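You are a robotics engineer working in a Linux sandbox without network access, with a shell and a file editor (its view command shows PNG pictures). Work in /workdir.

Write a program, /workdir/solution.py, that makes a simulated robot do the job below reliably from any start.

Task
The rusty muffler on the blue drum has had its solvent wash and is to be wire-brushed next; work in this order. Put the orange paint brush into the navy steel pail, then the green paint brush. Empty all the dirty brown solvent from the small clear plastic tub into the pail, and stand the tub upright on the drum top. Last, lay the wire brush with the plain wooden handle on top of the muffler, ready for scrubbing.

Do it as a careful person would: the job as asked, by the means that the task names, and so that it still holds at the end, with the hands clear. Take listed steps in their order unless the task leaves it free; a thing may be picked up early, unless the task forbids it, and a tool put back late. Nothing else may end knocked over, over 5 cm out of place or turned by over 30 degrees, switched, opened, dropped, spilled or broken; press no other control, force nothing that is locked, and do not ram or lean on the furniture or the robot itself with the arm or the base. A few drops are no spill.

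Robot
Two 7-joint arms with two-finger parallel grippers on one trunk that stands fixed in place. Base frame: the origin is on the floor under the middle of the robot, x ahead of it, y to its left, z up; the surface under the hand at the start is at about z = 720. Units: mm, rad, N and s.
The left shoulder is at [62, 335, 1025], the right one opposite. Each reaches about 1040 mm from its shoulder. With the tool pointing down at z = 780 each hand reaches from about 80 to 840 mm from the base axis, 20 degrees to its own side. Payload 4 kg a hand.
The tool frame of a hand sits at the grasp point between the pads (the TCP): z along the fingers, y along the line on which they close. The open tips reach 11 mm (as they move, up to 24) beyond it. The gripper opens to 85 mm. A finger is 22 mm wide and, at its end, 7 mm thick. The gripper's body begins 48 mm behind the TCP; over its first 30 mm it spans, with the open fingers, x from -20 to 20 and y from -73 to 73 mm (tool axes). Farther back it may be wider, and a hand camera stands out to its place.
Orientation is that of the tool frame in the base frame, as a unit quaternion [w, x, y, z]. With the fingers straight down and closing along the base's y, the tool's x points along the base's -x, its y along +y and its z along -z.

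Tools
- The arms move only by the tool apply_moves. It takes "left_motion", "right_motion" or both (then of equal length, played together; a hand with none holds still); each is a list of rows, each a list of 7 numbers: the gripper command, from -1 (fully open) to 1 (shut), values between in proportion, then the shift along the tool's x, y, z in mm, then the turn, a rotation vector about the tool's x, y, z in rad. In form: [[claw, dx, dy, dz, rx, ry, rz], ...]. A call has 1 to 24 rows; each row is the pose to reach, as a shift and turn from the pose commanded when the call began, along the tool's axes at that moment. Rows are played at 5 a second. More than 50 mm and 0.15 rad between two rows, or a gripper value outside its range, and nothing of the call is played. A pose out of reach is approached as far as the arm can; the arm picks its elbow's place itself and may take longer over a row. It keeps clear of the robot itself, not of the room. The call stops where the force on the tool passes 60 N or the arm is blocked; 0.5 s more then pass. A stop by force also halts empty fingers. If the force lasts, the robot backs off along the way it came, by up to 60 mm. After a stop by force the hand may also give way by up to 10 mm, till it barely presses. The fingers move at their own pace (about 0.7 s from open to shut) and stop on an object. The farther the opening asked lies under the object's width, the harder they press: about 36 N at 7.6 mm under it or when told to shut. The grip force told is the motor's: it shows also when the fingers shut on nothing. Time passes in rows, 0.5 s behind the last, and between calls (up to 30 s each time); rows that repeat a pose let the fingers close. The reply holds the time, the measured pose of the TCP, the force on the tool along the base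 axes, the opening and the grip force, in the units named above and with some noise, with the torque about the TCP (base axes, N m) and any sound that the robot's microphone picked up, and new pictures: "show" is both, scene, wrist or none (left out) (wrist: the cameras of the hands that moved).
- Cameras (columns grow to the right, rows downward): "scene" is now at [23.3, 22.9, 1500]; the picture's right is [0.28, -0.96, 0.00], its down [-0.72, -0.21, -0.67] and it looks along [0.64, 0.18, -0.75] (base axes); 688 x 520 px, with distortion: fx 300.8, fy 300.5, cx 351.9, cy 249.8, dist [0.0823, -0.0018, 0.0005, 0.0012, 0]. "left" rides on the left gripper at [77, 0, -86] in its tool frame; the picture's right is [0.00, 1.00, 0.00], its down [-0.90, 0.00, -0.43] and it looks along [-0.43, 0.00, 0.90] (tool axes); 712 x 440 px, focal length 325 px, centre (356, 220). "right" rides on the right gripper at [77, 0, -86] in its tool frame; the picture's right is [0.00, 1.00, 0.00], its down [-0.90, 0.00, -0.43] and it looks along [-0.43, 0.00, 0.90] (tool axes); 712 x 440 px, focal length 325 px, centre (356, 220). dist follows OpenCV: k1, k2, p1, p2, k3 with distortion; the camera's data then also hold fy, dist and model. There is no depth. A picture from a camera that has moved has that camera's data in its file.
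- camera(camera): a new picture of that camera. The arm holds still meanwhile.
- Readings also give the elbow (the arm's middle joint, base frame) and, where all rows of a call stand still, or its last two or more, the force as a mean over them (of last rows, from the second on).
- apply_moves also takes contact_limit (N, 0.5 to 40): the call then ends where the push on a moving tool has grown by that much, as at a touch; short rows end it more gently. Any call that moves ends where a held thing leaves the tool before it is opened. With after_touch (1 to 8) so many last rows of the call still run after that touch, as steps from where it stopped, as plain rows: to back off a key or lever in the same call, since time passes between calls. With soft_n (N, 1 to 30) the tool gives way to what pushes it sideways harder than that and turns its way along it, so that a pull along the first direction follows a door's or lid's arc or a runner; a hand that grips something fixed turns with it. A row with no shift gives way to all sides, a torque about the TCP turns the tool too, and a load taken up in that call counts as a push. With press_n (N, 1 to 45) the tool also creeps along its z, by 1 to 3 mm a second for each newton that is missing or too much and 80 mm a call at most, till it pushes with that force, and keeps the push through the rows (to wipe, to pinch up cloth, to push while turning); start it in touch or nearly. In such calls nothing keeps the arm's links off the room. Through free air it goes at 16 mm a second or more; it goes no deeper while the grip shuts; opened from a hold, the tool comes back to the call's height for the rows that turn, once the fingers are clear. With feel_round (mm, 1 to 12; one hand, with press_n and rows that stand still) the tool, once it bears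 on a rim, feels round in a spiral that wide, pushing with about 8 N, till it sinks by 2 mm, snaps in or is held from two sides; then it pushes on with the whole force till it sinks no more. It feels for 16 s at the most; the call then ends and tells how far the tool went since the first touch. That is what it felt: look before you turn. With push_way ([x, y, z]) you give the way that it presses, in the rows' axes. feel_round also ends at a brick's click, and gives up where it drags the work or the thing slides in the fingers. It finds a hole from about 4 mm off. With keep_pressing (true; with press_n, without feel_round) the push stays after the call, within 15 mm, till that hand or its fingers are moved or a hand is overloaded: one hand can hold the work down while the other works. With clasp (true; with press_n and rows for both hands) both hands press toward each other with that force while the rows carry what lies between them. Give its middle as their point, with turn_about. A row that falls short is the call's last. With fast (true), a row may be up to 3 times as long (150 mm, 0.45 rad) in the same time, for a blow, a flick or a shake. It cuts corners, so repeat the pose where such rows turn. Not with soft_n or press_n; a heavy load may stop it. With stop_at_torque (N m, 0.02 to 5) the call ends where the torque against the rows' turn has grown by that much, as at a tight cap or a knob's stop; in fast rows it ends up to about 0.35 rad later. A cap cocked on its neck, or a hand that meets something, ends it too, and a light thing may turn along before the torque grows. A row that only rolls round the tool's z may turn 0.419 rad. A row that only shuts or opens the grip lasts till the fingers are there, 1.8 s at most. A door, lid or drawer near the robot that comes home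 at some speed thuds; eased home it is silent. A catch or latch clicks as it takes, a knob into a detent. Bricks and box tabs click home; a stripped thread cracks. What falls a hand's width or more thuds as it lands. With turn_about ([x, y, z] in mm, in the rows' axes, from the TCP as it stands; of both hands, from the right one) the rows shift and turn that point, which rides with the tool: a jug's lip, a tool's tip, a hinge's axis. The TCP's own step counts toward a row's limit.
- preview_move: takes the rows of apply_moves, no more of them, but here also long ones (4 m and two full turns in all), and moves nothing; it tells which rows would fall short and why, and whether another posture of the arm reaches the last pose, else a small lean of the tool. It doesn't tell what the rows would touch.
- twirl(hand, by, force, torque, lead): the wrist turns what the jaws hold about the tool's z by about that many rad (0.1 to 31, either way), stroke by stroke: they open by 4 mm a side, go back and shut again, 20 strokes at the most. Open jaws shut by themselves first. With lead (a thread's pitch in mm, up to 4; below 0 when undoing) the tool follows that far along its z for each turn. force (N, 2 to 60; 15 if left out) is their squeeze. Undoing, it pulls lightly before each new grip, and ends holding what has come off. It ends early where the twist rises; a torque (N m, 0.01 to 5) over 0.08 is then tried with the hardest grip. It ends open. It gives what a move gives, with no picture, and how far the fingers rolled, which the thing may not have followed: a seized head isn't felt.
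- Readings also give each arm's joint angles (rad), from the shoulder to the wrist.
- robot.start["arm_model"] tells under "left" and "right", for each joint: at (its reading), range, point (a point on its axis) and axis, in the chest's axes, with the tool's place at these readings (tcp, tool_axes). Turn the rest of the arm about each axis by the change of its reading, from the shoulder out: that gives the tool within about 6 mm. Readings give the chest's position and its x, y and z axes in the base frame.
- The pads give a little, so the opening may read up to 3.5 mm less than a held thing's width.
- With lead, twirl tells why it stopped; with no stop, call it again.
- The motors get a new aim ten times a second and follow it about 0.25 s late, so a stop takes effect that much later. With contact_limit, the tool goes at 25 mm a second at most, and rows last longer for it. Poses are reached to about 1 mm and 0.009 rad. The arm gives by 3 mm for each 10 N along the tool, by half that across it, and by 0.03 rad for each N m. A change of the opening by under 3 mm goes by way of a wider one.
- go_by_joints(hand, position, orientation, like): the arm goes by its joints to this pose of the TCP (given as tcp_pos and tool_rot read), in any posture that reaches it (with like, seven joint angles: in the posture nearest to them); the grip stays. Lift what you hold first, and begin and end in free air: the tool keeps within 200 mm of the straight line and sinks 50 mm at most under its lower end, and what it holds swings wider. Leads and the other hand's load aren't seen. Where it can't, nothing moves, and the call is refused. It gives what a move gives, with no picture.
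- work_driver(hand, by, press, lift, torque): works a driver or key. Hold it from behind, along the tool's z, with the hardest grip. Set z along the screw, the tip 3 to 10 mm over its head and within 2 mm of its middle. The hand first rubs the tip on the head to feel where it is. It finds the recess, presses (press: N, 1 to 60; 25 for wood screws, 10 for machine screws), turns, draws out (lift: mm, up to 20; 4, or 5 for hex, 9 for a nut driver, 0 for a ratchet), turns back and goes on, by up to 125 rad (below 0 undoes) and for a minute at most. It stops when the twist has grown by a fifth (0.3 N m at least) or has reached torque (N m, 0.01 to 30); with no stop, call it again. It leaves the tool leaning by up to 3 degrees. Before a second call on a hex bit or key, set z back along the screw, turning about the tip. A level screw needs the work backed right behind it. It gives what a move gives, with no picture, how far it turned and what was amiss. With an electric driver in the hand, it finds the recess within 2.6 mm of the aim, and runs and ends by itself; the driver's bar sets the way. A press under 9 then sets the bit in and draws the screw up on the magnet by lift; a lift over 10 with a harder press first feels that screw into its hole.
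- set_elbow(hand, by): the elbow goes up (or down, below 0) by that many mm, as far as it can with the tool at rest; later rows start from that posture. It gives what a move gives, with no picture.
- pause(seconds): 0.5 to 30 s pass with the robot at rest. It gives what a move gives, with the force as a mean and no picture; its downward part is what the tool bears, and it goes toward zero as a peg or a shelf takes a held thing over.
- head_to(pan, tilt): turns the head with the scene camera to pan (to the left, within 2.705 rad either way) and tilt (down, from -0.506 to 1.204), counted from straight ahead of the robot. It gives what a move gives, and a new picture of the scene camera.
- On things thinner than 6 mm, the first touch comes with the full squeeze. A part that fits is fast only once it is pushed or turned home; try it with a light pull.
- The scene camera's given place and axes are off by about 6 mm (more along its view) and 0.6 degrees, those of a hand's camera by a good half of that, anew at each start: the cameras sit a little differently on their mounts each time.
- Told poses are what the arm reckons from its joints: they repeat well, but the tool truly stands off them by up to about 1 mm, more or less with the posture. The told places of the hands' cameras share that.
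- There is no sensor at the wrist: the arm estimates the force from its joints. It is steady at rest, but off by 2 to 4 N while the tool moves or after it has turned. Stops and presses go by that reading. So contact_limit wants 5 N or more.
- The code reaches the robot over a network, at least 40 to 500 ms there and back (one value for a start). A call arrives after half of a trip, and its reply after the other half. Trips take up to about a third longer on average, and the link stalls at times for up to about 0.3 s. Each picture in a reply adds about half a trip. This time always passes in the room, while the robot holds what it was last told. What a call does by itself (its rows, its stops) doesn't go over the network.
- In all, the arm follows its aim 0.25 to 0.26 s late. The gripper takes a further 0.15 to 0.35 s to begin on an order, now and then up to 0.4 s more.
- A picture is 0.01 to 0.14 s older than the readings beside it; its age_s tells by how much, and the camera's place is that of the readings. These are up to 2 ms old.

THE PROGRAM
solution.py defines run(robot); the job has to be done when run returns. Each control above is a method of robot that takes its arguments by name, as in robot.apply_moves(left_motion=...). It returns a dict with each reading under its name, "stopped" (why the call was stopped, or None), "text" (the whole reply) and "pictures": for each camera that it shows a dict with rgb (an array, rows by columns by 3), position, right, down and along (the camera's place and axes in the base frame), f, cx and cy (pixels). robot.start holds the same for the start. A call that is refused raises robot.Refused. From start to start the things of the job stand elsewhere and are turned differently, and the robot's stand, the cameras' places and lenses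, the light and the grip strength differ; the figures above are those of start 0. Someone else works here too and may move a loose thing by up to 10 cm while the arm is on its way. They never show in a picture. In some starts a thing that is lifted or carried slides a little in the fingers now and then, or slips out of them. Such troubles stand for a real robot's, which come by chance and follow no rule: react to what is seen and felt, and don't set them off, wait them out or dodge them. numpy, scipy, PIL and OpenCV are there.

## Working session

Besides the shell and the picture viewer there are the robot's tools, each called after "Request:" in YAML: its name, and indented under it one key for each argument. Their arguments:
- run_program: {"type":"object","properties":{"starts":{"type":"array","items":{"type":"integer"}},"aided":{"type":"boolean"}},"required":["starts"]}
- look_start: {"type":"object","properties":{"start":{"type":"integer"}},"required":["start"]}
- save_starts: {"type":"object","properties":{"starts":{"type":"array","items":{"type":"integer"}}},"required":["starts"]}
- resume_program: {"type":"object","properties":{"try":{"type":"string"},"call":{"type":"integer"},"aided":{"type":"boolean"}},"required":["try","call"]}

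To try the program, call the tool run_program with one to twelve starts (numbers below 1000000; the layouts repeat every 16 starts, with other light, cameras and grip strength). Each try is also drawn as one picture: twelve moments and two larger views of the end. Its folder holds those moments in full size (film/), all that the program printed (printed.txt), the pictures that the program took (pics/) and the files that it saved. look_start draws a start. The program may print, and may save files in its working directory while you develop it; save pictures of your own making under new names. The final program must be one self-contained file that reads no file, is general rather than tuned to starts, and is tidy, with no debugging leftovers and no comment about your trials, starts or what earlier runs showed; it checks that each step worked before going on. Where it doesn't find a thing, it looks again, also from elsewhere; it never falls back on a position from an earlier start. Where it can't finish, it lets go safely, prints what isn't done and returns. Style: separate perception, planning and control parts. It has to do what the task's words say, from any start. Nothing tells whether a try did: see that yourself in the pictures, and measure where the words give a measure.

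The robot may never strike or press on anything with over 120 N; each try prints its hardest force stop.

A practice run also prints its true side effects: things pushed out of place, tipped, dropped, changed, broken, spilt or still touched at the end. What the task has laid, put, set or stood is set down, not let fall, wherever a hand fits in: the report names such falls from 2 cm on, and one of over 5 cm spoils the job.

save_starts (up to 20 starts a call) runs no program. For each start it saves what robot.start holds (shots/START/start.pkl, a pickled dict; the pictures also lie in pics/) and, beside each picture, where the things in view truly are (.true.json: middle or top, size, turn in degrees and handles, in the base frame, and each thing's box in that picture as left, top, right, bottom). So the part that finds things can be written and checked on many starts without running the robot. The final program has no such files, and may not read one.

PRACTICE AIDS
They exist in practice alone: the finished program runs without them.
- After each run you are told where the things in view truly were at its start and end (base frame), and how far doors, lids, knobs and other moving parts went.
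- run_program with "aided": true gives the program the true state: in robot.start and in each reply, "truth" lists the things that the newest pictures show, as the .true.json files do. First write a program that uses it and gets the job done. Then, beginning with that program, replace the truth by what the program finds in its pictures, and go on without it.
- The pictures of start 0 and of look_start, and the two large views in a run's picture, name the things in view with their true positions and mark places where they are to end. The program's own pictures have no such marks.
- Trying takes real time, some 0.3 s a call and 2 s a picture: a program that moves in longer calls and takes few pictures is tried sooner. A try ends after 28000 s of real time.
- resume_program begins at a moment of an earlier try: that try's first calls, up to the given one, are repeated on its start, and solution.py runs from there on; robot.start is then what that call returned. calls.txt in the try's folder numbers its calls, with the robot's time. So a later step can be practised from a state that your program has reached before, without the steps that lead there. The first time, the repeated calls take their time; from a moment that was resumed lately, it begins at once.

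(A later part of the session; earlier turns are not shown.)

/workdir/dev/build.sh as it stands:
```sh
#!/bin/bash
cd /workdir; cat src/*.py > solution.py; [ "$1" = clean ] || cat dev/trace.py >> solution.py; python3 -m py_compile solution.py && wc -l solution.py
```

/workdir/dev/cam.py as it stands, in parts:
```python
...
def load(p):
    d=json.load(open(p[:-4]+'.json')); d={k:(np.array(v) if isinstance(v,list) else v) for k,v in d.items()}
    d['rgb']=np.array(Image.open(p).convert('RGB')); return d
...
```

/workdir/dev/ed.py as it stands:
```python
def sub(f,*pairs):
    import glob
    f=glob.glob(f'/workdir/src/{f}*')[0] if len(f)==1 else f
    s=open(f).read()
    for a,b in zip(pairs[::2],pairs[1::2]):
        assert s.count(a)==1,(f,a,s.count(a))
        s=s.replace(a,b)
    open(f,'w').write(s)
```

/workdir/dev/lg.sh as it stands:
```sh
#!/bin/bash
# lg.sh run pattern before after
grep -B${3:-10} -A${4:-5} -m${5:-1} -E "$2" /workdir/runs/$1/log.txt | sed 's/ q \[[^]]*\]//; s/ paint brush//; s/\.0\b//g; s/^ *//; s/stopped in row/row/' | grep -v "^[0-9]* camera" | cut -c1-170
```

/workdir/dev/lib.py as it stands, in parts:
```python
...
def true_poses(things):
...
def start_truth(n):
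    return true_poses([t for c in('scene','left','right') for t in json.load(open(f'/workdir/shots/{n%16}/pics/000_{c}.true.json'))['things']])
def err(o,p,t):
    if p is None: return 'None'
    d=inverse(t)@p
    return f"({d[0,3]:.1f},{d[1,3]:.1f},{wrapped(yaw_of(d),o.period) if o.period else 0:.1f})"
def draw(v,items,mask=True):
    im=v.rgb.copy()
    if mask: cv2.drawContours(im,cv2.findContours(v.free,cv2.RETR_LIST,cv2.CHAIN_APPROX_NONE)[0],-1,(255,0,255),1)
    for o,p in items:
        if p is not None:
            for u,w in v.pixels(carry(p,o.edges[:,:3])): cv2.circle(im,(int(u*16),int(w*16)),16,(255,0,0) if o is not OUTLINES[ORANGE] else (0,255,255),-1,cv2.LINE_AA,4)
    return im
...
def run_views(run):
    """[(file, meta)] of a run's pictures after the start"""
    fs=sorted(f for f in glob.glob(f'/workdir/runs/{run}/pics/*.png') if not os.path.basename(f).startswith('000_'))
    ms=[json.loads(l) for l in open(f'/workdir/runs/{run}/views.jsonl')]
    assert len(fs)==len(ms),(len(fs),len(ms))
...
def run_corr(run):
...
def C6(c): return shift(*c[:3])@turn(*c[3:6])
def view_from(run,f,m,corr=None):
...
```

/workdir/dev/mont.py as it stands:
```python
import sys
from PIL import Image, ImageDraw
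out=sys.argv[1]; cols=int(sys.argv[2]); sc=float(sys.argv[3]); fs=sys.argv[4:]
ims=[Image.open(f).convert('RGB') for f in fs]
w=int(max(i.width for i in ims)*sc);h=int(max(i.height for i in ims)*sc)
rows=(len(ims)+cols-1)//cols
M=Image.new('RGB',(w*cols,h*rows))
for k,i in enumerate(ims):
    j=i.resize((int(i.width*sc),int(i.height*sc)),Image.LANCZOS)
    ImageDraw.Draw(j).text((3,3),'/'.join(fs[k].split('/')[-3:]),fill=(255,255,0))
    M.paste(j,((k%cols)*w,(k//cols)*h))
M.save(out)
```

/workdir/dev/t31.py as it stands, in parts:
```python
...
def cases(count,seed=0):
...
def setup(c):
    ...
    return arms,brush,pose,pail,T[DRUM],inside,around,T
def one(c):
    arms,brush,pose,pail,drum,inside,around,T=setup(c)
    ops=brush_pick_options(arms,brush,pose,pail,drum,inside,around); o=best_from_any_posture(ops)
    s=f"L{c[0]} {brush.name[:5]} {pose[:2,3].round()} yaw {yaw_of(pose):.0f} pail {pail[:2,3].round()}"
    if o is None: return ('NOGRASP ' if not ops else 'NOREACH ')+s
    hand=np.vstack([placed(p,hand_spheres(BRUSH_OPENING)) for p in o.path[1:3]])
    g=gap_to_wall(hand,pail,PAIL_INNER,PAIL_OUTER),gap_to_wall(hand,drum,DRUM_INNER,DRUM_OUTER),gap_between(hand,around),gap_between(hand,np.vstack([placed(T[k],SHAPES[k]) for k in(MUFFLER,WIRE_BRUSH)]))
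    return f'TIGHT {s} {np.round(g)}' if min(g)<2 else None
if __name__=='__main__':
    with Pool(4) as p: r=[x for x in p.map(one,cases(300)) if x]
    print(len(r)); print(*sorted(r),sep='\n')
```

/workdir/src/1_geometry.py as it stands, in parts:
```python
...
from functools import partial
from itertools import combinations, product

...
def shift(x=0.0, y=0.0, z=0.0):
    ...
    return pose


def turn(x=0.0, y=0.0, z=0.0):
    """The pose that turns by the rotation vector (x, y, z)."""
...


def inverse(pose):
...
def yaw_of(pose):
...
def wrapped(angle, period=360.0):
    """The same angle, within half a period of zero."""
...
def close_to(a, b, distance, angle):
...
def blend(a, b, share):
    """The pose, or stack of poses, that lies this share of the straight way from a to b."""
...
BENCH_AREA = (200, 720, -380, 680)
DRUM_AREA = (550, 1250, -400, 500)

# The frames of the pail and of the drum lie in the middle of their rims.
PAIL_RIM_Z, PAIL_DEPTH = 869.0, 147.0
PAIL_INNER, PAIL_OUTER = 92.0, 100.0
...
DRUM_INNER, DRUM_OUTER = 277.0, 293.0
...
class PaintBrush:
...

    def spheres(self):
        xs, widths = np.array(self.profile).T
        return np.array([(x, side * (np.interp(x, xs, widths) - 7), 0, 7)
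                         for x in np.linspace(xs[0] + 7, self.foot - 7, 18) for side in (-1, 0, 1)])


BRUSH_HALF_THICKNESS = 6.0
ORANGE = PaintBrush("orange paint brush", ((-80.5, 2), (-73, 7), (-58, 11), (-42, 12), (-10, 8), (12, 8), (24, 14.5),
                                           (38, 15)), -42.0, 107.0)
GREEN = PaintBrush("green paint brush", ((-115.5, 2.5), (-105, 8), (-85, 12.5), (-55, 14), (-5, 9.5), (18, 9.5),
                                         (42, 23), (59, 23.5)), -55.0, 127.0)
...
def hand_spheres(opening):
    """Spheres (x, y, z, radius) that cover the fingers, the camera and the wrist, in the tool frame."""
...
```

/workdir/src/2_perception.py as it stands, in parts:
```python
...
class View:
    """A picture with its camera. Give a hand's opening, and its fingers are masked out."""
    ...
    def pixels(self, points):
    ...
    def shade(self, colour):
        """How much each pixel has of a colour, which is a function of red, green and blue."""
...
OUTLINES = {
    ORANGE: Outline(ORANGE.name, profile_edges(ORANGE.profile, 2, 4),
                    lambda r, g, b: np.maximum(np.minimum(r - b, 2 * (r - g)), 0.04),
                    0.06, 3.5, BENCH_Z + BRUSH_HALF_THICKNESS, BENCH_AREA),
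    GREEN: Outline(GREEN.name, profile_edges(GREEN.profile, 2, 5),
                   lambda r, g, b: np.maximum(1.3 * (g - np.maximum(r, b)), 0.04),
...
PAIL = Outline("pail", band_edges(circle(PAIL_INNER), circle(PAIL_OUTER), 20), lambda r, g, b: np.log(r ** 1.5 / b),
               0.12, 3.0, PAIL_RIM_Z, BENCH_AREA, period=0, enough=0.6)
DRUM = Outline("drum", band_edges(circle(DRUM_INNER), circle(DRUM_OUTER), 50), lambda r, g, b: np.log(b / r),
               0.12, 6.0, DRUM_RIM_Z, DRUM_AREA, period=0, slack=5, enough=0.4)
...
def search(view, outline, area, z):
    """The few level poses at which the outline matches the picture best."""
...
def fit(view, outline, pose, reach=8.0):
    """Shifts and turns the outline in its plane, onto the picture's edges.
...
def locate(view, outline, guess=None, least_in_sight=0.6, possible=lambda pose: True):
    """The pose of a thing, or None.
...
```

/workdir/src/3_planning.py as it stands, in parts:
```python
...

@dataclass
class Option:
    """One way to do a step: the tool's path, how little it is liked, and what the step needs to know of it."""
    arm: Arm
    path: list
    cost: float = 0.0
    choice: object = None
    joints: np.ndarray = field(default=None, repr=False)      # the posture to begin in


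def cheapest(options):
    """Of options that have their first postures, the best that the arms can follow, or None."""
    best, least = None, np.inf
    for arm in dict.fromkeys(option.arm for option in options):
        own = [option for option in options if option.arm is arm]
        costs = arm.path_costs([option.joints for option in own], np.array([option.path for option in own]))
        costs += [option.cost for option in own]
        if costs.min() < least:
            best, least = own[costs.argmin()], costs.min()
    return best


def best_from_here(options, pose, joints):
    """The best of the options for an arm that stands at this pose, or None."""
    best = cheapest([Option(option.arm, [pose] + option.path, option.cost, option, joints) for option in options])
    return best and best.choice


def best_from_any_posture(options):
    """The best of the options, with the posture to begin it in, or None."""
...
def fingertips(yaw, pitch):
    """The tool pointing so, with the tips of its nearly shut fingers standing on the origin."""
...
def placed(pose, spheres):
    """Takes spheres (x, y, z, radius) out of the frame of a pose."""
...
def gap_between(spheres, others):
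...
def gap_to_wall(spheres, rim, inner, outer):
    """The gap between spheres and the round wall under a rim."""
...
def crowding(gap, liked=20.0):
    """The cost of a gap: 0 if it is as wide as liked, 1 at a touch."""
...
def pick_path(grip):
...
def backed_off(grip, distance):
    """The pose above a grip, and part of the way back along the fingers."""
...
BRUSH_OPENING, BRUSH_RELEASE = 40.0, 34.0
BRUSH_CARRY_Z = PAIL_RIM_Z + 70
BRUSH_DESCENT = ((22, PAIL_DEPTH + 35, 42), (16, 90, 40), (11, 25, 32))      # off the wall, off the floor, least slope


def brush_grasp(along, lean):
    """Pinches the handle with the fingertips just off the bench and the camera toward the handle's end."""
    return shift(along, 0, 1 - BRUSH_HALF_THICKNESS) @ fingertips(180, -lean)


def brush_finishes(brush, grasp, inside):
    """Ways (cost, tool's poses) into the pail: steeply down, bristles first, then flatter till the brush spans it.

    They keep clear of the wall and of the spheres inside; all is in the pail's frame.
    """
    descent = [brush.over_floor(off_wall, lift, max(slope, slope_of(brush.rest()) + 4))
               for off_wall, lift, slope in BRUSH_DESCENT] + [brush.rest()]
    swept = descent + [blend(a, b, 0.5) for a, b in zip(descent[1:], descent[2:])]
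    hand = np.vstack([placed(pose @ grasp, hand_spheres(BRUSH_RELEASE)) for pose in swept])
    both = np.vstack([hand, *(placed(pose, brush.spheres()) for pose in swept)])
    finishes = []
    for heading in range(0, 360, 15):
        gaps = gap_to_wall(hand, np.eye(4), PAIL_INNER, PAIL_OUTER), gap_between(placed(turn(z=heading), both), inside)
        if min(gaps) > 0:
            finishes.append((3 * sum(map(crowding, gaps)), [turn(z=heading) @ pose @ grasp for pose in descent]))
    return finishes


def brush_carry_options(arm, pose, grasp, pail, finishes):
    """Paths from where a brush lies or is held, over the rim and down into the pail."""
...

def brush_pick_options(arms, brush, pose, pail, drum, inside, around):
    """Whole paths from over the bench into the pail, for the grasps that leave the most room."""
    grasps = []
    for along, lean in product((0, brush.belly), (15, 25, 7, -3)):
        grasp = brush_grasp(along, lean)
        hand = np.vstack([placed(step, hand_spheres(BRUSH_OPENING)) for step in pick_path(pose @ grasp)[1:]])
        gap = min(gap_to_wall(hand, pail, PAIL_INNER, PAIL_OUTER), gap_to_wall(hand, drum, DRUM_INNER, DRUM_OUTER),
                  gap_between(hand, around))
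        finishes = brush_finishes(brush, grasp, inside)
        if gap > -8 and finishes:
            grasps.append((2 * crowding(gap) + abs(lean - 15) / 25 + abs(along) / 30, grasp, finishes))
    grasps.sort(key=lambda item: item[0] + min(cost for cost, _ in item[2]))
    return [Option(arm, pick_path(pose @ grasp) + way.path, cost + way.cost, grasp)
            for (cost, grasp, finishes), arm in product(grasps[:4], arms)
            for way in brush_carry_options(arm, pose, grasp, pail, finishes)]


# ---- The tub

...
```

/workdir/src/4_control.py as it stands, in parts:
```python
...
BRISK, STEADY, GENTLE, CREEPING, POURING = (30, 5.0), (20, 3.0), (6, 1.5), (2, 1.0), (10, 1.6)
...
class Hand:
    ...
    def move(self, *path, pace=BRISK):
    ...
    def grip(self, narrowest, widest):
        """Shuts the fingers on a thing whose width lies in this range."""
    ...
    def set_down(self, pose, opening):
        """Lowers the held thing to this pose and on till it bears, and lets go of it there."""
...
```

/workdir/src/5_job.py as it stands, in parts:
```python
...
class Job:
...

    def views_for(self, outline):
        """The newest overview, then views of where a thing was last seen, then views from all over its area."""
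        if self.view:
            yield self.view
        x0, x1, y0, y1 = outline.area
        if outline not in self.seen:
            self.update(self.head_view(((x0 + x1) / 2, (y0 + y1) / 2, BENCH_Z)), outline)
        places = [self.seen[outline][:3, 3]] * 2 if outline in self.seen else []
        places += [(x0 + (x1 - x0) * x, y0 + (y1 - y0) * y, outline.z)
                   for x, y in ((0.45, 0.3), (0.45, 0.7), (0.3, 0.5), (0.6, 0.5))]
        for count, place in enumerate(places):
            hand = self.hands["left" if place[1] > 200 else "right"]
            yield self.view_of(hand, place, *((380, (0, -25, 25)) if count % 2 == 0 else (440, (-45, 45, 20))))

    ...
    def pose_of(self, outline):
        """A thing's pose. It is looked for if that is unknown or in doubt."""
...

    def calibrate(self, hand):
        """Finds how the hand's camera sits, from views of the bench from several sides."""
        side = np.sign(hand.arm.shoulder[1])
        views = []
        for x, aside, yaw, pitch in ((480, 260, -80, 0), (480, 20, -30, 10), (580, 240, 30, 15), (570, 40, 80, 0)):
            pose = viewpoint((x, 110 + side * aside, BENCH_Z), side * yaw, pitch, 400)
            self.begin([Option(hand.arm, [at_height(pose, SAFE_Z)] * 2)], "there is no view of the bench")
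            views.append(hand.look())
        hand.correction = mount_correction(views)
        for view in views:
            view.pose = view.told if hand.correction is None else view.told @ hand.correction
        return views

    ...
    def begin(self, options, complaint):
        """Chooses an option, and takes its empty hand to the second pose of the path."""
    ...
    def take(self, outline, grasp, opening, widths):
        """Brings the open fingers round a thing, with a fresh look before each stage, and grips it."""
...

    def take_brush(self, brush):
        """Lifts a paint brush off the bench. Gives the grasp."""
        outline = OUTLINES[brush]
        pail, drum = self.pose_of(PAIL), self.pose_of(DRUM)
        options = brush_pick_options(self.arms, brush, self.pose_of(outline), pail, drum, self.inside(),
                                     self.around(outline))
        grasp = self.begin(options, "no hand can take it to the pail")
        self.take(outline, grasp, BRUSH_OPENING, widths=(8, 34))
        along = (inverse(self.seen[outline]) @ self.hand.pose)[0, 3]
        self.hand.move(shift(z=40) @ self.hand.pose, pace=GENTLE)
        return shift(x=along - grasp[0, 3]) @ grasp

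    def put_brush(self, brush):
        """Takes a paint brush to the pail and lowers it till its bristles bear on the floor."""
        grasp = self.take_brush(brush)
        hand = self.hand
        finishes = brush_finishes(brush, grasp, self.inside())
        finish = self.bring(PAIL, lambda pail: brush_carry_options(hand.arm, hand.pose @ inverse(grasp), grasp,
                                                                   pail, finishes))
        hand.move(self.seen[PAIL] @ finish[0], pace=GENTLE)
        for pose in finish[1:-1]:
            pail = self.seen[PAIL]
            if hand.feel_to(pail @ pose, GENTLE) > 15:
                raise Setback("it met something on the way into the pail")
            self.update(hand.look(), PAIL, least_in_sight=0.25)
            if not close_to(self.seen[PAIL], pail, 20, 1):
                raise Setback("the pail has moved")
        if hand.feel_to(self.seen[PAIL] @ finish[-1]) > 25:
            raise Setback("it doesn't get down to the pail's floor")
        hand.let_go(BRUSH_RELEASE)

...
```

View /tmp/m.png

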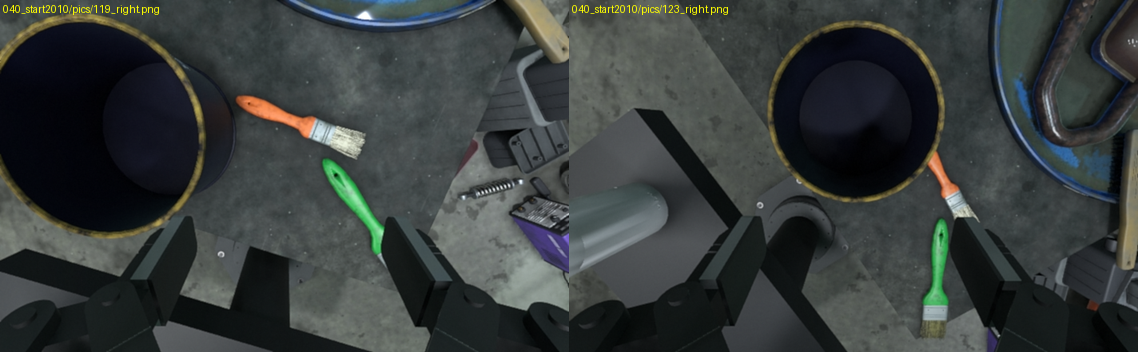

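```bash
cd /workdir && python3 - <<'E'
import sys,re; sys.path.insert(0,'dev')
from ed import sub
sub('1','''DRUM_AREA = (550, 1250, -400, 500)
''','''DRUM_AREA = (550, 1250, -400, 500)
BENCH_CORNER = (-640.0, -250.0)         # from the drum's middle to a point just inside the bench's near right corner
''','''    def spheres(self):
        xs, widths = np.array(self.profile).T
        return np.array([(x, side * (np.interp(x, xs, widths) - 7), 0, 7)
                         for x in np.linspace(xs[0] + 7, self.foot - 7, 18) for side in (-1, 0, 1)])
''','''    def half_width(self, x):
        return float(np.interp(x, *np.array(self.profile).T))

    def spheres(self):
        return np.array([(x, side * (self.half_width(x) - 7), 0, 7)
                         for x in np.linspace(self.profile[0][0] + 7, self.foot - 7, 18) for side in (-1, 0, 1)])
''')
s=open('src/3_planning.py').read()
a=s.index('def brush_grasp('); b=s.index('def brush_finishes(')
s=s[:a]+'''@dataclass
class Bench:
    """What is in the way on the bench."""
    pail: np.ndarray
    drum: np.ndarray
    around: np.ndarray          # the spheres of the other things

    def gap_to_pail(self, spheres):
        return gap_to_wall(spheres, self.pail, 0, PAIL_OUTER)

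    def gap(self, spheres):
        return min(self.gap_to_pail(spheres), gap_to_wall(spheres, self.drum, 0, DRUM_OUTER),
                   gap_between(spheres, self.around))

    def room_for(self, grip, opening=BRUSH_OPENING):
        """The least gap that the hand has on its way down to a grip."""
        hand = hand_spheres(opening)
        return self.gap(np.vstack([placed(backed_off(grip, distance), hand) for distance in (0, 35, 70, 110)]))

    def bears(self, spheres):
        return (spheres[:, :2] > self.drum[:2, 3] + BENCH_CORNER).all()


def brush_grasp(along=0, lean=15, camera=180):
    """Pinches the handle with the fingertips just off the bench. The hand leans toward the bearing of its camera."""
    return shift(along, 0, 1 - BRUSH_HALF_THICKNESS) @ fingertips(camera, -lean)


'''+s[b:]
a=s.index('def brush_pick_options('); b=s.index('# ---- The tub')
s=s[:a]+'''def brush_pick_options(arms, brush, pose, bench, inside):
    """Whole paths from over the bench into the pail, for the grasps that leave the most room; none if it is cramped."""
    if bench.gap_to_pail(placed(pose, brush.spheres())) < 3:
        return []
    grasps = []
    for along, lean in product((0, brush.belly), (15, 25, 7, -3)):
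        grasp = brush_grasp(along, lean)
        gap = bench.room_for(pose @ grasp)
        finishes = brush_finishes(brush, grasp, inside)
        if gap > 0 and finishes:
            grasps.append((2 * crowding(gap) + abs(lean - 15) / 25 + abs(along) / 30, grasp, finishes))
    grasps.sort(key=lambda item: item[0] + min(cost for cost, _ in item[2]))
    return [Option(arm, pick_path(pose @ grasp) + way.path, cost + way.cost, grasp)
            for (cost, grasp, finishes), arm in product(grasps[:4], arms)
            for way in brush_carry_options(arm, pose, grasp, bench.pail, finishes)]


def free_places(brush, pose, bench):
    """The nearest poses (cost, pose) on the bench at which there is room to take a brush."""
    spheres = brush.spheres()
    steps = range(-120, 121, 40)
    places = []
    for x, y, swing in product(steps, steps, (0, -30, 30, -60, 60)):
        place = shift(x, y) @ pose @ turn(z=swing)
        there = placed(place, spheres)
        if bench.bears(there) and min(bench.gap(there), bench.room_for(place @ brush_grasp())) > 15:
            places.append((np.hypot(x, y) / 100 + abs(swing) / 60, place))
    return sorted(places, key=lambda item: item[0])[:20]


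def brush_freeing_options(arms, brush, pose, bench):
    """Paths that take a cramped brush by any grasp, low over the bench to a free place."""
    spheres = brush.spheres()
    least_gap = min(0, bench.gap_to_pail(placed(pose, spheres)))
    places = free_places(brush, pose, bench)
    options = []
    for along, lean, camera in product((0, brush.belly), (0, 15), (0, 180)):
        grasp, opening = brush_grasp(along, lean, camera), 2 * brush.half_width(along) + 11
        gap = bench.room_for(pose @ grasp, opening)
        both = np.vstack([spheres, placed(grasp, hand_spheres(opening))])
        for cost, place in places:
            way = [shift(z=BRUSH_LIFT) @ blend(pose, place, share) for share in np.linspace(0, 1, 5)]
            passes = all(bench.gap_to_pail(placed(step, both)) >= least_gap for step in way[1:])
            if gap > -9 and passes and bench.room_for(place @ grasp) > 5:
                path = pick_path(pose @ grasp) + [way[0] @ grasp, way[-1] @ grasp, place @ grasp]
                options += [Option(arm, path, cost + 4 * crowding(gap), (grasp, opening, place)) for arm in arms]
    return options


'''+s[b:]
s=s.replace('''BRUSH_CARRY_Z = PAIL_RIM_Z + 70
''','''BRUSH_LIFT = 40.0
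BRUSH_CARRY_Z = PAIL_RIM_Z + 70
''')
open('src/3_planning.py','w').write(s)
s=open('src/5_job.py').read()
a=s.index('    def take_brush('); b=s.index('    def put_brush(')
s=s[:a]+'''    def lift_brush(self, brush, grasp, opening):
        """Grips a paint brush and lifts it off the bench. Gives the grasp that it got."""
        outline = OUTLINES[brush]
        self.take(outline, grasp, opening, widths=(8, 34))
        along = (inverse(self.seen[outline]) @ self.hand.pose)[0, 3]
        self.hand.move(shift(z=BRUSH_LIFT) @ self.hand.pose, pace=GENTLE)
        return shift(x=along - grasp[0, 3]) @ grasp

    def free_brush(self, brush, bench):
        """Lays a cramped paint brush where there is room to take it."""
        outline = OUTLINES[brush]
        options = brush_freeing_options(self.arms, brush, self.seen[outline], bench)
        grasp, opening, place = self.begin(options, f"no hand can get at the {brush.name}")
        down = place @ self.lift_brush(brush, grasp, opening)
        self.hand.move(shift(z=BRUSH_LIFT) @ down, pace=STEADY)
        self.seen[outline] = place
        self.hand.set_down(down, BRUSH_OPENING)

    def take_brush(self, brush):
        """Lifts a paint brush with a grasp that fits into the pail. Gives the grasp."""
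        outline = OUTLINES[brush]
        bench = Bench(self.pose_of(PAIL), self.pose_of(DRUM), self.around(outline))
        options = brush_pick_options(self.arms, brush, self.pose_of(outline), bench, self.inside())
        if not options:
            self.free_brush(brush, bench)
            options = brush_pick_options(self.arms, brush, self.seen[outline], bench, self.inside())
        return self.lift_brush(brush, self.begin(options, "no hand can take it to the pail"), BRUSH_OPENING)

'''+s[b:]
open('src/5_job.py','w').write(s)
s=open('dev/t31.py').read()
a=s.index('def one(')
s=s[:a]+'''def one(c):
    arms,brush,pose,pail,drum,inside,around,T=setup(c); bench=Bench(pail,drum,around)
    s=f"L{c[0]} {brush.name[:5]} {pose[:2,3].round()} yaw {yaw_of(pose):.0f} pail {pail[:2,3].round()}"
    ops=brush_pick_options(arms,brush,pose,bench,inside)
    if ops: return None if QUICK or best_from_any_posture(ops) else 'NOREACH '+s
    t=time.time(); ops=brush_freeing_options(arms,brush,pose,bench); o=best_from_any_posture(ops); t=time.time()-t
    if o is None: return f'STUCK {s} {len(ops)} {len(free_places(brush,pose,bench))}'
    g,op,place=o.choice
    ok=best_from_any_posture(brush_pick_options(arms,brush,place,bench,inside)) is not None
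    return f"freed {ok} {s} gap {bench.room_for(pose@g,op):.0f} cam {yaw_of(g):.0f} x {g[0,3]:.0f} by {(place-pose)[:2,3].round()} {wrapped(yaw_of(place)-yaw_of(pose)):.0f} {t:.0f}s"
QUICK=sys.argv[1]=='q'
if __name__=='__main__':
    cs=cases(int(sys.argv[2]),1)
    if not QUICK:
        rng=np.random.default_rng(0); cs=[(n,b,p@turn(z=rng.uniform(0,360)),q) for n,b,p,q in cs]
        def valid(c):
            a,br,p,pail,drum,i,ar,T=setup(c); return Bench(pail,drum,ar).gap(placed(p,br.spheres()))>2
        cs=list(filter(valid,cs))
    else: cs+=[(n,b,start_truth(n)[OUTLINES[br]],start_truth(n)[PAIL]) for n in range(16) for b,br in enumerate((ORANGE,GREEN))]
    with Pool(2) as p: r=[x for x in p.map(one,cs) if x]
    print(len(cs),len(r)); print(*sorted(r),sep='\\n')
'''
open('dev/t31.py','w').write(s)
E
dev/build.sh; awk 'length>120' src/*.py; cd dev && time OMP_NUM_THREADS=1 python3 t31.py q 600
```

```text
1614 solution.py
632 19
freed True L0 orang [636.  43.] yaw -79 pail [411. 376.] gap -1 cam 180 x -48 by [-40.   0.] 0 1s
freed True L11 green [344. -34.] yaw -21 pail [325. 142.] gap 24 cam 0 x 6 by [ 40. -40.] 0 0s
freed True L11 green [356.  16.] yaw -34 pail [347. 184.] gap 25 cam 0 x 6 by [  0. -40.] 0 0s
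freed True L11 green [367.  17.] yaw -15 pail [347. 184.] gap 12 cam 0 x 6 by [  0. -40.] 0 0s
freed True L11 green [369.  20.] yaw -15 pail [347. 184.] gap 10 cam 0 x 6 by [  0. -40.] 0 0s
freed True L11 green [410.   7.] yaw -35 pail [347. 184.] gap 58 cam 0 x 6 by [ 40. -40.] 0 0s
freed True L11 orang [481.  61.] yaw -83 pail [347. 184.] gap 49 cam 0 x 6 by [40.  0.] 0 0s
freed True L11 orang [500.  -0.] yaw -90 pail [389. 100.] gap 12 cam 0 x 6 by [ 80. -40.] 0 0s
freed True L12 orang [500.  -0.] yaw -90 pail [493. 202.] gap 46 cam 0 x -36 by [ 80. -40.] 0 0s
freed True L12 orang [505.  67.] yaw -79 pail [405. 245.] gap 47 cam 0 x -36 by [ 40. -40.] 0 0s
freed True L13 orang [594.  41.] yaw -86 pail [361. 271.] gap -8 cam 0 x 6 by [-40.   0.] 0 0s
freed True L15 orang [386. -99.] yaw -67 pail [400. 259.] gap -2 cam 180 x -6 by [40. 80.] 0 1s
freed True L15 orang [393.  54.] yaw -83 pail [400. 259.] gap 38 cam 0 x -36 by [  0. -80.] 0 0s
freed True L15 orang [404.  54.] yaw -94 pail [400. 259.] gap 54 cam 0 x -36 by [ 80. -40.] 0 0s
freed True L15 orang [457.  74.] yaw -90 pail [400. 259.] gap 37 cam 0 x -36 by [ 40. -40.] 0 0s
freed True L3 orang [599.  72.] yaw -82 pail [412. 428.] gap -9 cam 0 x 6 by [-40.   0.] 0 0s
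freed True L4 orang [477.  95.] yaw -93 pail [393. 281.] gap 61 cam 0 x 6 by [0. 0.] -30 0s
freed True L6 orang [484.   9.] yaw 88 pail [435. 330.] gap -0 cam 0 x 6 by [40.  0.] 0 1s
freed True L9 orang [ 437. -121.] yaw 74 pail [418. 276.] gap 3 cam 0 x 6 by [40. 80.] 0 1s
real	0m53.464s
user	1m43.046s
sys	0m0.630s
```

```bash
cd /workdir/dev && time OMP_NUM_THREADS=1 python3 t31.py f 400 | grep -v "freed True"
```

```text
340 5
NOREACH L12 green [ 261. -123.] yaw 60 pail [405. 245.]
NOREACH L12 green [276. -98.] yaw -17 pail [405. 245.]
real	1m59.366s
user	3m51.263s
sys	0m0.711s
```

Request:
run_program:
  starts: [2010]
  aided: true

```text
start 2010: the program ran to its end; ended at 338 s after 138 calls; force stops 0; side effects: none; picture: runs/041_start2010/film.png
truly, at the start (base frame, mm): orange paint brush middle [550.0, -14.0, 726.0], turned -90.0 degrees; navy steel pail middle [448.0, 253.0, 795.0], turned 94.0 degrees; green paint brush middle [415.0, -74.0, 726.0], turned -124.0 degrees; clear plastic tub middle [926.0, -115.0, 749.0], turned -89.0 degrees; wooden wire brush middle [757.0, -110.0, 738.0], turned 62.0 degrees; rusty muffler middle [919.0, 136.0, 767.0], turned -66.0 degrees
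truly, at the end (base frame, mm): orange paint brush middle [445.0, 253.0, 752.0], turned -88.0 degrees; navy steel pail middle [447.0, 251.0, 795.0], turned 94.0 degrees; green paint brush middle [452.0, 253.0, 804.0], turned -150.0 degrees; clear plastic tub middle [934.0, -93.0, 749.0], turned -88.0 degrees; wooden wire brush middle [901.0, 70.0, 804.0], turned 42.0 degrees; rusty muffler middle [919.0, 136.0, 767.0], turned -66.0 degrees
Done.
```

```bash
cd /workdir && python3 - <<'E'
import sys; sys.path.insert(0,'dev')
from ed import sub
sub('1','import combinations, product','import combinations, islice, product')
sub('3','''def free_places(brush, pose, bench):
    """The nearest poses (cost, pose) on the bench at which there is room to take a brush."""
''','''def can_take(arms, brush, pose, bench, inside):
    """Whether a hand can take a brush straight from this pose into the pail."""
    return best_from_any_posture(brush_pick_options(arms, brush, pose, bench, inside)) is not None


def free_places(arms, brush, pose, bench, inside):
    """The nearest poses (cost, pose) on the bench from which a brush can be taken with room to spare."""
''','''    return sorted(places, key=lambda item: item[0])[:20]
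''','''    places.sort(key=lambda item: item[0])
    return list(islice(((cost, place) for cost, place in places if can_take(arms, brush, place, bench, inside)), 8))
''','def brush_freeing_options(arms, brush, pose, bench):','def brush_freeing_options(arms, brush, pose, bench, inside):',
'places = free_places(brush, pose, bench)','places = free_places(arms, brush, pose, bench, inside)',
'''"""Paths that take a cramped brush by any grasp, low over the bench to a free place."""''','''"""Paths that take an awkwardly lying brush by any grasp, low over the bench to a free place."""''')
sub('5','brush_freeing_options(self.arms, brush, self.seen[outline], bench)','brush_freeing_options(self.arms, brush, self.seen[outline], bench, self.inside())',
'''"""Lays a cramped paint brush where there is room to take it."""''','''"""Moves an awkwardly lying paint brush to where it can be taken."""''',
'''        options = brush_pick_options(self.arms, brush, self.pose_of(outline), bench, self.inside())
        if not options:
            self.free_brush(brush, bench)
            options = brush_pick_options(self.arms, brush, self.seen[outline], bench, self.inside())
''','''        if not can_take(self.arms, brush, self.pose_of(outline), bench, self.inside()):
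            self.free_brush(brush, bench)
        options = brush_pick_options(self.arms, brush, self.seen[outline], bench, self.inside())
''')
s=open('dev/t31.py').read().replace('brush_freeing_options(arms,brush,pose,bench)','brush_freeing_options(arms,brush,pose,bench,inside)').replace('free_places(brush,pose,bench)','free_places(arms,brush,pose,bench,inside)')
open('dev/t31.py','w').write(s)
E
dev/build.sh; awk 'length>120' src/*.py; cd dev; export OMP_NUM_THREADS=1; python3 t31.py f 400; python3 t31.py q 600 | grep -v "freed True"
```

```text
1619 solution.py
340 5
NOREACH L12 green [ 261. -123.] yaw 60 pail [405. 245.]
NOREACH L12 green [276. -98.] yaw -17 pail [405. 245.]
freed True L15 orang [386. -99.] yaw -66 pail [400. 259.] gap -2 cam 180 x -6 by [40. 80.] 0 8s
freed True L15 orang [457.  74.] yaw -99 pail [400. 259.] gap 32 cam 0 x -36 by [ 40. -40.] 0 8s
freed True L6 orang [547. 154.] yaw 136 pail [435. 330.] gap 57 cam 180 x -42 by [  0. -40.] 0 6s
632 19
```

Request:
resume_program:
  try: "040_start2010"
  call: 98
  aided: true

```text
start 2010: the program crashed; ended at 217 s after 0 calls; force stops 0; side effects: none; picture: runs/042_start2010/film.png
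truly, at the start (base frame, mm): orange paint brush middle [550.0, -14.0, 726.0], turned -90.0 degrees; navy steel pail middle [448.0, 253.0, 795.0], turned 94.0 degrees; green paint brush middle [415.0, -74.0, 726.0], turned -124.0 degrees; clear plastic tub middle [926.0, -115.0, 749.0], turned -89.0 degrees; wooden wire brush middle [757.0, -110.0, 738.0], turned 62.0 degrees; rusty muffler middle [919.0, 136.0, 767.0], turned -66.0 degrees
truly, at the end (base frame, mm): orange paint brush middle [520.0, 78.0, 726.0], turned -92.0 degrees; navy steel pail middle [448.0, 253.0, 795.0], turned 94.0 degrees; green paint brush middle [415.0, -74.0, 726.0], turned -124.0 degrees; clear plastic tub middle [926.0, -115.0, 749.0], turned -89.0 degrees; wooden wire brush middle [757.0, -110.0, 738.0], turned 62.0 degrees; rusty muffler middle [919.0, 136.0, 767.0], turned -66.0 degrees
Traceback (most recent call last):
  File "solution.py", line 1618, in run
    try: _run(_R(robot))
         ~~~~^^^^^^^^^^^
  File "solution.py", line 1552, in run
    job.survey()
    ~~~~~~~~~~^^
  File "solution.py", line 1293, in survey
    self.update(View(self.robot.start["pictures"]["scene"]), DRUM)
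                     ~~~~~~~~~~~~~~~~~~~~~~~~~~~~^^^^^^^^^
KeyError: 'scene'
```

```bash
cd /workdir && cat > dev/resume_hook.py <<'E'

_run3=run
def run(robot):
    robot.start['pictures']['scene']=robot.head_to(pan=0.28,tilt=0.84)['pictures']['scene']
    _run3(robot)
E
dev/build.sh; cat dev/resume_hook.py >> solution.py; cd dev; sed -i "s/    if ops: return None if QUICK.*/    if ops and (QUICK or best_from_any_posture(ops)): return None/" t31.py; OMP_NUM_THREADS=1 python3 t31.py f 400
```

```text
1619 solution.py
340 5
freed True L12 green [ 261. -123.] yaw 60 pail [405. 245.] gap 150 cam 0 x 6 by [80. 80.] 0 5s
freed True L12 green [276. -98.] yaw -17 pail [405. 245.] gap 192 cam 180 x -0 by [120.   0.] 0 5s
freed True L15 orang [386. -99.] yaw -66 pail [400. 259.] gap -2 cam 180 x -6 by [40. 80.] 0 7s
freed True L15 orang [457.  74.] yaw -99 pail [400. 259.] gap 32 cam 0 x -36 by [ 40. -40.] 0 6s
freed True L6 orang [547. 154.] yaw 136 pail [435. 330.] gap 57 cam 180 x -42 by [  0. -40.] 0 5s
```

Request:
resume_program:
  try: "040_start2010"
  call: 98
  aided: true

```text
start 2010: the program ran to its end; ended at 652 s after 180 calls; force stops 0; side effects: none; picture: runs/043_start2010/film.png
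truly, at the start (base frame, mm): orange paint brush middle [550.0, -14.0, 726.0], turned -90.0 degrees; navy steel pail middle [448.0, 253.0, 795.0], turned 94.0 degrees; green paint brush middle [415.0, -74.0, 726.0], turned -124.0 degrees; clear plastic tub middle [926.0, -115.0, 749.0], turned -89.0 degrees; wooden wire brush middle [757.0, -110.0, 738.0], turned 62.0 degrees; rusty muffler middle [919.0, 136.0, 767.0], turned -66.0 degrees
truly, at the end (base frame, mm): orange paint brush middle [446.0, 253.0, 752.0], turned -89.0 degrees; navy steel pail middle [448.0, 252.0, 795.0], turned 94.0 degrees; green paint brush middle [443.0, 254.0, 804.0], turned -15.0 degrees; clear plastic tub middle [935.0, -93.0, 749.0], turned -88.0 degrees; wooden wire brush middle [901.0, 70.0, 804.0], turned 42.0 degrees; rusty muffler middle [919.0, 136.0, 767.0], turned -66.0 degrees; dirty old bolt middle [908.0, 338.0, 727.0], turned -70.0 degrees; dirty old bolt middle [938.0, 367.0, 727.0], turned -8.0 degrees
Trying again: the orange paint brush isn't where it was.
Done.
```

```bash
cd /workdir && dev/lg.sh 043_start2010 "SETBACK" 8 62 | grep -v "cheapest\|text\|T green\|T navy" | cut -c1-120 | head -52
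```

```text
19 273.6 R J [519.7, 58.5, 1029.9] op 85 f [1.2, 1.4, -0.8] 
20 275.5 R M6 [520.7, 65.7, 856.1] op 85 f [0.9, 1.1, 0.1] 
21 277.3 R M2 [520.7, 65.8, 856.4] op 27.3 f [0.8, 1.2, -0.1] 
> locate orange None 0.77/1.00 0.1s
!! SETBACK the orange isn't where it was
23 279.4 R M6 [521.3, 65.4, 1031] op 27.3 f [0.8, 1.4, -1.8] 
24 286.5 R J [414.9, 201.7, 1066.1] op 27.3 f [-0.5, 0.5, -0.8] 
25 288.3 R M2 [414.8, 201.9, 1066.2] op 84.6 f [-0.6, 0.4, -0.9] 
> locate pail [448.9 253.4 869 yaw 0 slope -0] 0.99/1.00 0.0s
> heading_in_pail None 0.0s
27 292.6 R J [399.5, -460.4, 1140.4] op 84.6 f [0.4, 2.9, -0.8] 
28 296 L J [388.1, 265.5, 1145.9] op 85 f [-0.1, 5.1, 2.9] 
> locate pail [447.9 252.1 869 yaw 0 slope -0] 0.98/1.00 0.0s
> locate orange None 0.73/1.00 0.1s
> locate orange None 0.2s
30 300 L J [400.2, 620.3, 1139.8] op 85 f [0.3, 3.4, 4.1] 
31 303.6 R J [462.6, 76, 1029.9] op 84.6 f [-0.1, 2.5, -0.6] 
32 304.6 R M2 [462.7, 75.4, 1002.1] op 84.6 f [0.3, 2.1, 0.6] 
> locate orange [521.5 94.8 726 yaw -92.3 slope -0] 0.99/1.00 0.1s
34 311.4 R M2 [462.4, 75.1, 1031.5] op 84.6 f [0, 2.9, -2.4] 
35 316.7 R J [521.9, 99.8, 1030] op 84.6 f [-0.6, 1.1, -0.4] 
36 318.5 R M6 [521.5, 107.7, 856] op 84.6 f [0, 0.8, 1.1] 
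37 320.3 R M2 [521.7, 107.8, 856.2] op 34.7 f [-0.2, 0.7, 0.8] 
> locate orange [522.1 95.8 726 yaw -92.5 slope -0] 0.90/1.00 0.1s
39 322 R M4 [523.3, 122.5, 791.7] op 34.7 f [-0.6, 2, 1.3] 
> locate orange [522.3 96.4 726 yaw -92.5 slope -0] 0.90/1.00 0.1s
41 327.7 R F24 [523.4, 132.1, 746.5] op 34.7 f [0.9, -1.6, -0.4] 
> locate orange [522.5 97.1 726 yaw -92.5 slope -0] 0.55/0.70 0.1s
43 329.6 R M2 [523.5, 132.1, 746.9] op 22.2 f [1, -1.6, -0.6] 
T orange [520, 78, 726] -93 0 [720, 733]   in hand [58, 1, 6]
44 330.6 R M2 [523.5, 132.1, 746.9] op 22.2 f [1.1, -1.6, -0.7] 
45 332.6 R M7 [523.8, 132.5, 787.1] op 22.2 f [0.3, -1, -3] 
T orange [521, 78, 766] -93 0 [760, 773]   in hand [58, 0, 6]
46 334.2 R M4 [603.2, 129.3, 785.8] op 22.2 f [0.1, -0.7, -3.1] 
T orange [600, 75, 765] -93 0 [758, 772]   in hand [58, 1, 6]
47 337.6 R F14 [603, 130.3, 758.8] op 22.2 f [0.7, -1, 1.7] 
T orange [600, 76, 738] -93 0 [732, 744]   in hand [58, 1, 6]
48 340.2 R F14 [603.2, 129.8, 747.1] op 22.2 f [0.3, 1, -0.1] STOP row 10 (right hand): the force on the tool changed by
T orange [600, 76, 726] -93 0 [720, 733]   in hand [58, 1, 6]
49 341.6 R M2 [602.4, 129.6, 746.9] op 40.2 f [0.8, 1.1, -1] 
50 343.2 R M5 [602.8, 123.1, 771] op 40.2 f [1, 0.7, -1.6] 
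51 346.6 R M10 [556.8, 84.7, 1030.4] op 40.2 f [0.9, -0.4, -1.9] 
52 350.7 R J [399.9, -460, 1140.3] op 40.2 f [2.9, 0.9, -1] 
53 352.5 R M2 [400.2, -459.8, 1140.1] op 85 f [2.5, 0.5, -1] 
```

```bash
cd /workdir && ls runs/043_start2010/pics/*.png | xargs -n1 basename | head -18 | tr '\n' ' '; head -16 runs/043_start2010/views.jsonl | python3 -c "
import sys,json
print([(j['call'],j['cam']) for j in map(json.loads,sys.stdin)])"; grep -h "locate \(orange\|green\)" runs/01[3-8]*/log.txt runs/034*/log.txt runs/04*/log.txt | python3 -c "
import sys,re,collections
c=collections.defaultdict(list)
for l in sys.stdin:
    m=re.search(r'locate (\w+) paint brush (None|\[).* ([\d.]+)/([\d.]+)',l)
    if m and float(m[4])>.2: c[m[1],m[2]].append(float(m[3])/float(m[4]))
import numpy as np
for k,v in c.items(): print(k,np.histogram(v,[0,.3,.5,.6,.7,.8,.85,.9,.95,1.01])[0])"
```

```text
125_right.png 126_scene.png 129_left.png 132_left.png 134_left.png 136_left.png 140_right.png 142_right.png 144_right.png 146_right.png 151_right.png 156_right.png 159_left.png 164_right.png 170_right.png 172_right.png 174_right.png 191_left.png [(3, 'left'), (5, 'left'), (7, 'left'), (9, 'left'), (12, 'right'), (14, 'right'), (16, 'right'), (18, 'right'), (22, 'right'), (26, 'right'), (29, 'left'), (33, 'right'), (38, 'right'), (40, 'right'), (42, 'right'), (57, 'left')]
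('orange', '[') [  0   0   0   0   1   0   1   2 179]
('green', '[') [  0   0   0   0   0   3  17  15 155]
('green', 'None') [1 0 0 0 0 1 0 0 2]
('orange', 'None') [0 0 0 0 2 0 0 0 0]xargs: basename: terminated by signal 13
```

```bash
cd /workdir && d=runs/043_start2010/pics; python3 dev/mont.py /tmp/m.png 2 0.9 $d/151_right.png $d/159_left.png
```

```text
(no output)
```

View /tmp/m.png

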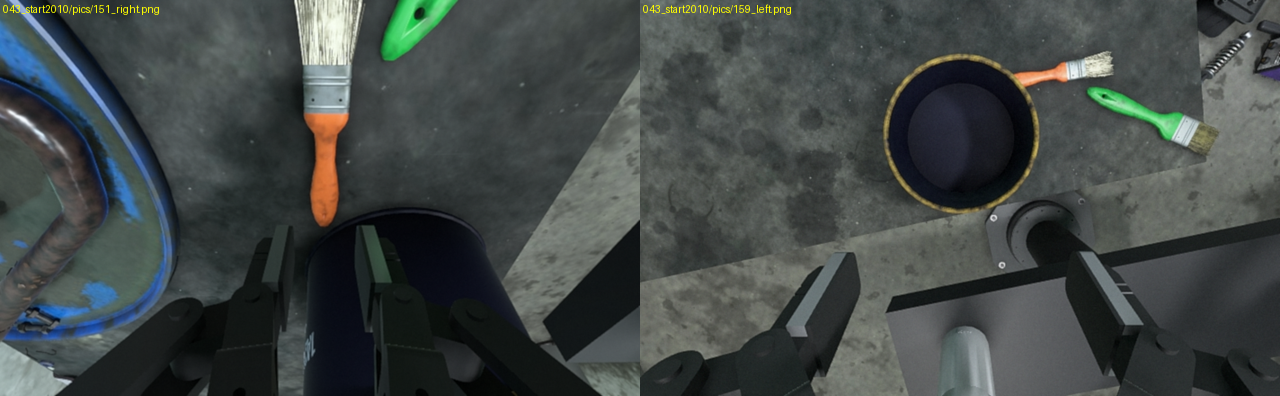

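```bash
cd /workdir/dev && cat > t32.py <<'E'
from lib import *
run='043_start2010'; o=OUTLINES[ORANGE]; ims=[]
for f,op in (('151',27.3),('170',34.7),('174',34.7)):
    v=View(load(f'/workdir/runs/{run}/pics/{f}_right.png'),C6(run_corr(run)['right']),op)
    p,a,b=fit(v,o,shift(521,93,726)@turn(z=-92.5)); print(p[:3,3],a,b)
    c=v.pixels(p[None,:3,3])[0].astype(int)
    im=draw(v,[(o,p)]); sh=np.nan_to_num(v.shade(o.colour)); sh=np.repeat((np.clip(sh*400,0,255)).astype(np.uint8)[...,None],3,2)
    for x in (im,sh): ims.append(cv2.resize(np.pad(x,((200,200),(0,0),(0,0)))[c[1]+100:c[1]+320,c[0]-45:c[0]+45],None,fx=2.2,fy=2.2))
cv2.imwrite('/tmp/m.png',np.hstack(ims)[...,::-1])
E
python3 t32.py; grep mount_corr ../runs/043_start2010/log.txt ../runs/041_start2010/log.txt
```

```text
[521.9  95.8 726. ] 1.0 0.7605633802816901
[522.1  95.8 726. ] 1.0 0.9014084507042254
[522.5  97.1 726. ] 0.704225352112676 0.5633802816901409
../runs/043_start2010/log.txt:   > mount_correction [-0.831, -1.61, 1.946, 0.074, 0.095, 0.404] 0.6s
../runs/043_start2010/log.txt:   > mount_correction [-2.608, 1.888, 4.071, -0.151, -0.013, -0.194] 0.5s
../runs/041_start2010/log.txt:   > mount_correction [-1.005, -1.472, 1.885, 0.077, 0.106, 0.375] 0.6s
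../runs/041_start2010/log.txt:   > mount_correction [-2.755, 1.555, 3.745, -0.184, 0.028, -0.185] 0.5s
```

View /tmp/m.png

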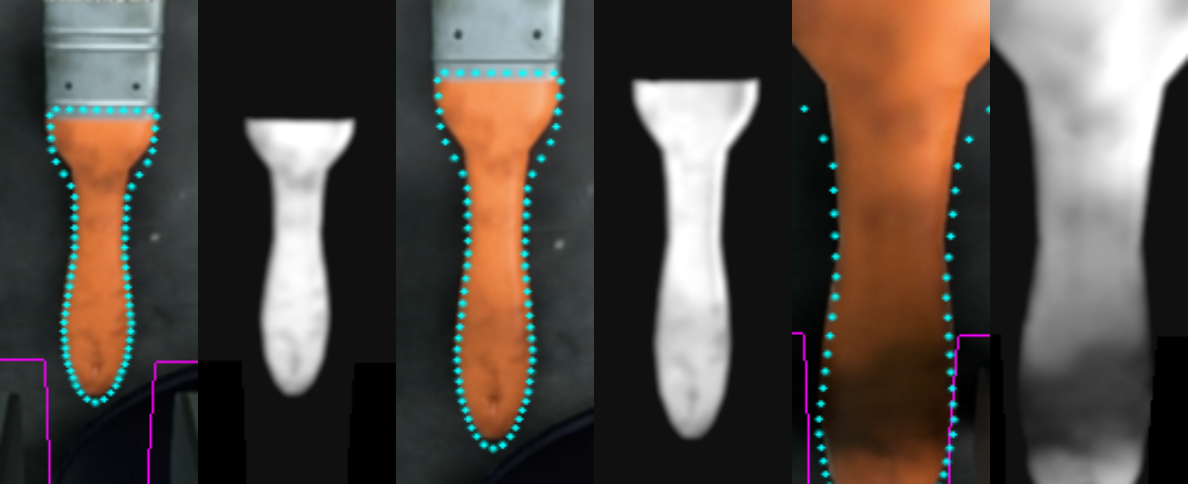

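```bash
cd /workdir/dev && cat > t33.py <<'E'
from lib import *
from dataclasses import replace
from multiprocessing import Pool
import collections
def one(run):
    R=collections.defaultdict(list); FP=[]
    try: vs=run_views(run)
    except Exception: return R,FP
    for f,m in vs:
        w=m['where']
        if m['cam']=='scene' or not ('calibrate' in w or ('take' in w and 'put_brush' in w) or 'views_for' in w): continue
        v=view_from(run,f,m); T=true_poses([t for t in m['truth'] if 'paint brush' in t['name']])
        for b,o in OUTLINES.items():
            n=replace(o,slack=3.5,enough=0.6)
            if o in T and T[o][2,3]<730:
                for k,x in(('old',o),('new',n)):
                    p,a,c=fit(v,x,T[o])
                    if a>(0.2 if np.linalg.norm(T[o][:2,3]-m['tcp'][:2])<70 else 0.7): R[b.name[:5],k].append(c/a)
            if 'take' not in w:
                p=locate(v,n,None,0.7)
                if p is not None and (o not in T or not close_to(p,T[o],12,6)):
                    _,a,c=fit(v,n,p); FP.append((run,os.path.basename(f),b.name[:5],p[:2,3].round().tolist(),round(float(c/a),2),err(o,p,T[o]) if o in T else None))
    return dict(R),FP
runs=[os.path.basename(d) for p in('013','017','018','034') for d in glob.glob(f'/workdir/runs/{p}_*')]
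with Pool(2) as p: r=p.map(one,runs)
bins=[0,.5,.6,.7,.75,.8,.85,.9,.95,1.01]; print(bins)
for k in sorted({k for R,_ in r for k in R}): print(k,np.histogram(sum((R.get(k,[]) for R,_ in r),[]),bins)[0])
FP=sorted(sum((F for _,F in r),[]),key=lambda x:-x[4]); print(len(FP),*FP[:8],sep='\n')
E
OMP_NUM_THREADS=1 python3 t33.py
```

```text
[0, 0.5, 0.6, 0.7, 0.75, 0.8, 0.85, 0.9, 0.95, 1.01]
('green', 'new') [  0   0   0   0   0   0  11  11 340]
('green', 'old') [  0   0   0   0   0   4  35  43 280]
('orang', 'new') [  0   0   0   0   0   0   2   2 292]
('orang', 'old') [  0   0   0   0   0   0   6  11 279]
70
('013_start20', '086_left.png', 'orang', [361.0, 334.0], 1.0, '(-3.8,1.7,-0.1)')
('013_start20', '101_left.png', 'orang', [361.0, 334.0], 1.0, '(-3.6,1.4,0.3)')
('013_start20', '122_left.png', 'orang', [361.0, 334.0], 1.0, '(-3.6,1.8,-0.0)')
('013_start13', '080_left.png', 'orang', [346.0, 281.0], 1.0, '(-2.8,1.2,-0.6)')
('017_start28', '083_left.png', 'orang', [401.0, 264.0], 1.0, '(-4.2,0.7,-1.1)')
('017_start26', '073_left.png', 'orang', [444.0, 270.0], 1.0, '(-2.4,-1.3,-0.0)')
('017_start29', '078_left.png', 'orang', [346.0, 280.0], 1.0, '(-2.3,-0.7,-0.8)')
('017_start34', '079_left.png', 'orang', [369.0, 321.0], 1.0, '(-3.5,1.2,0.2)')
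```

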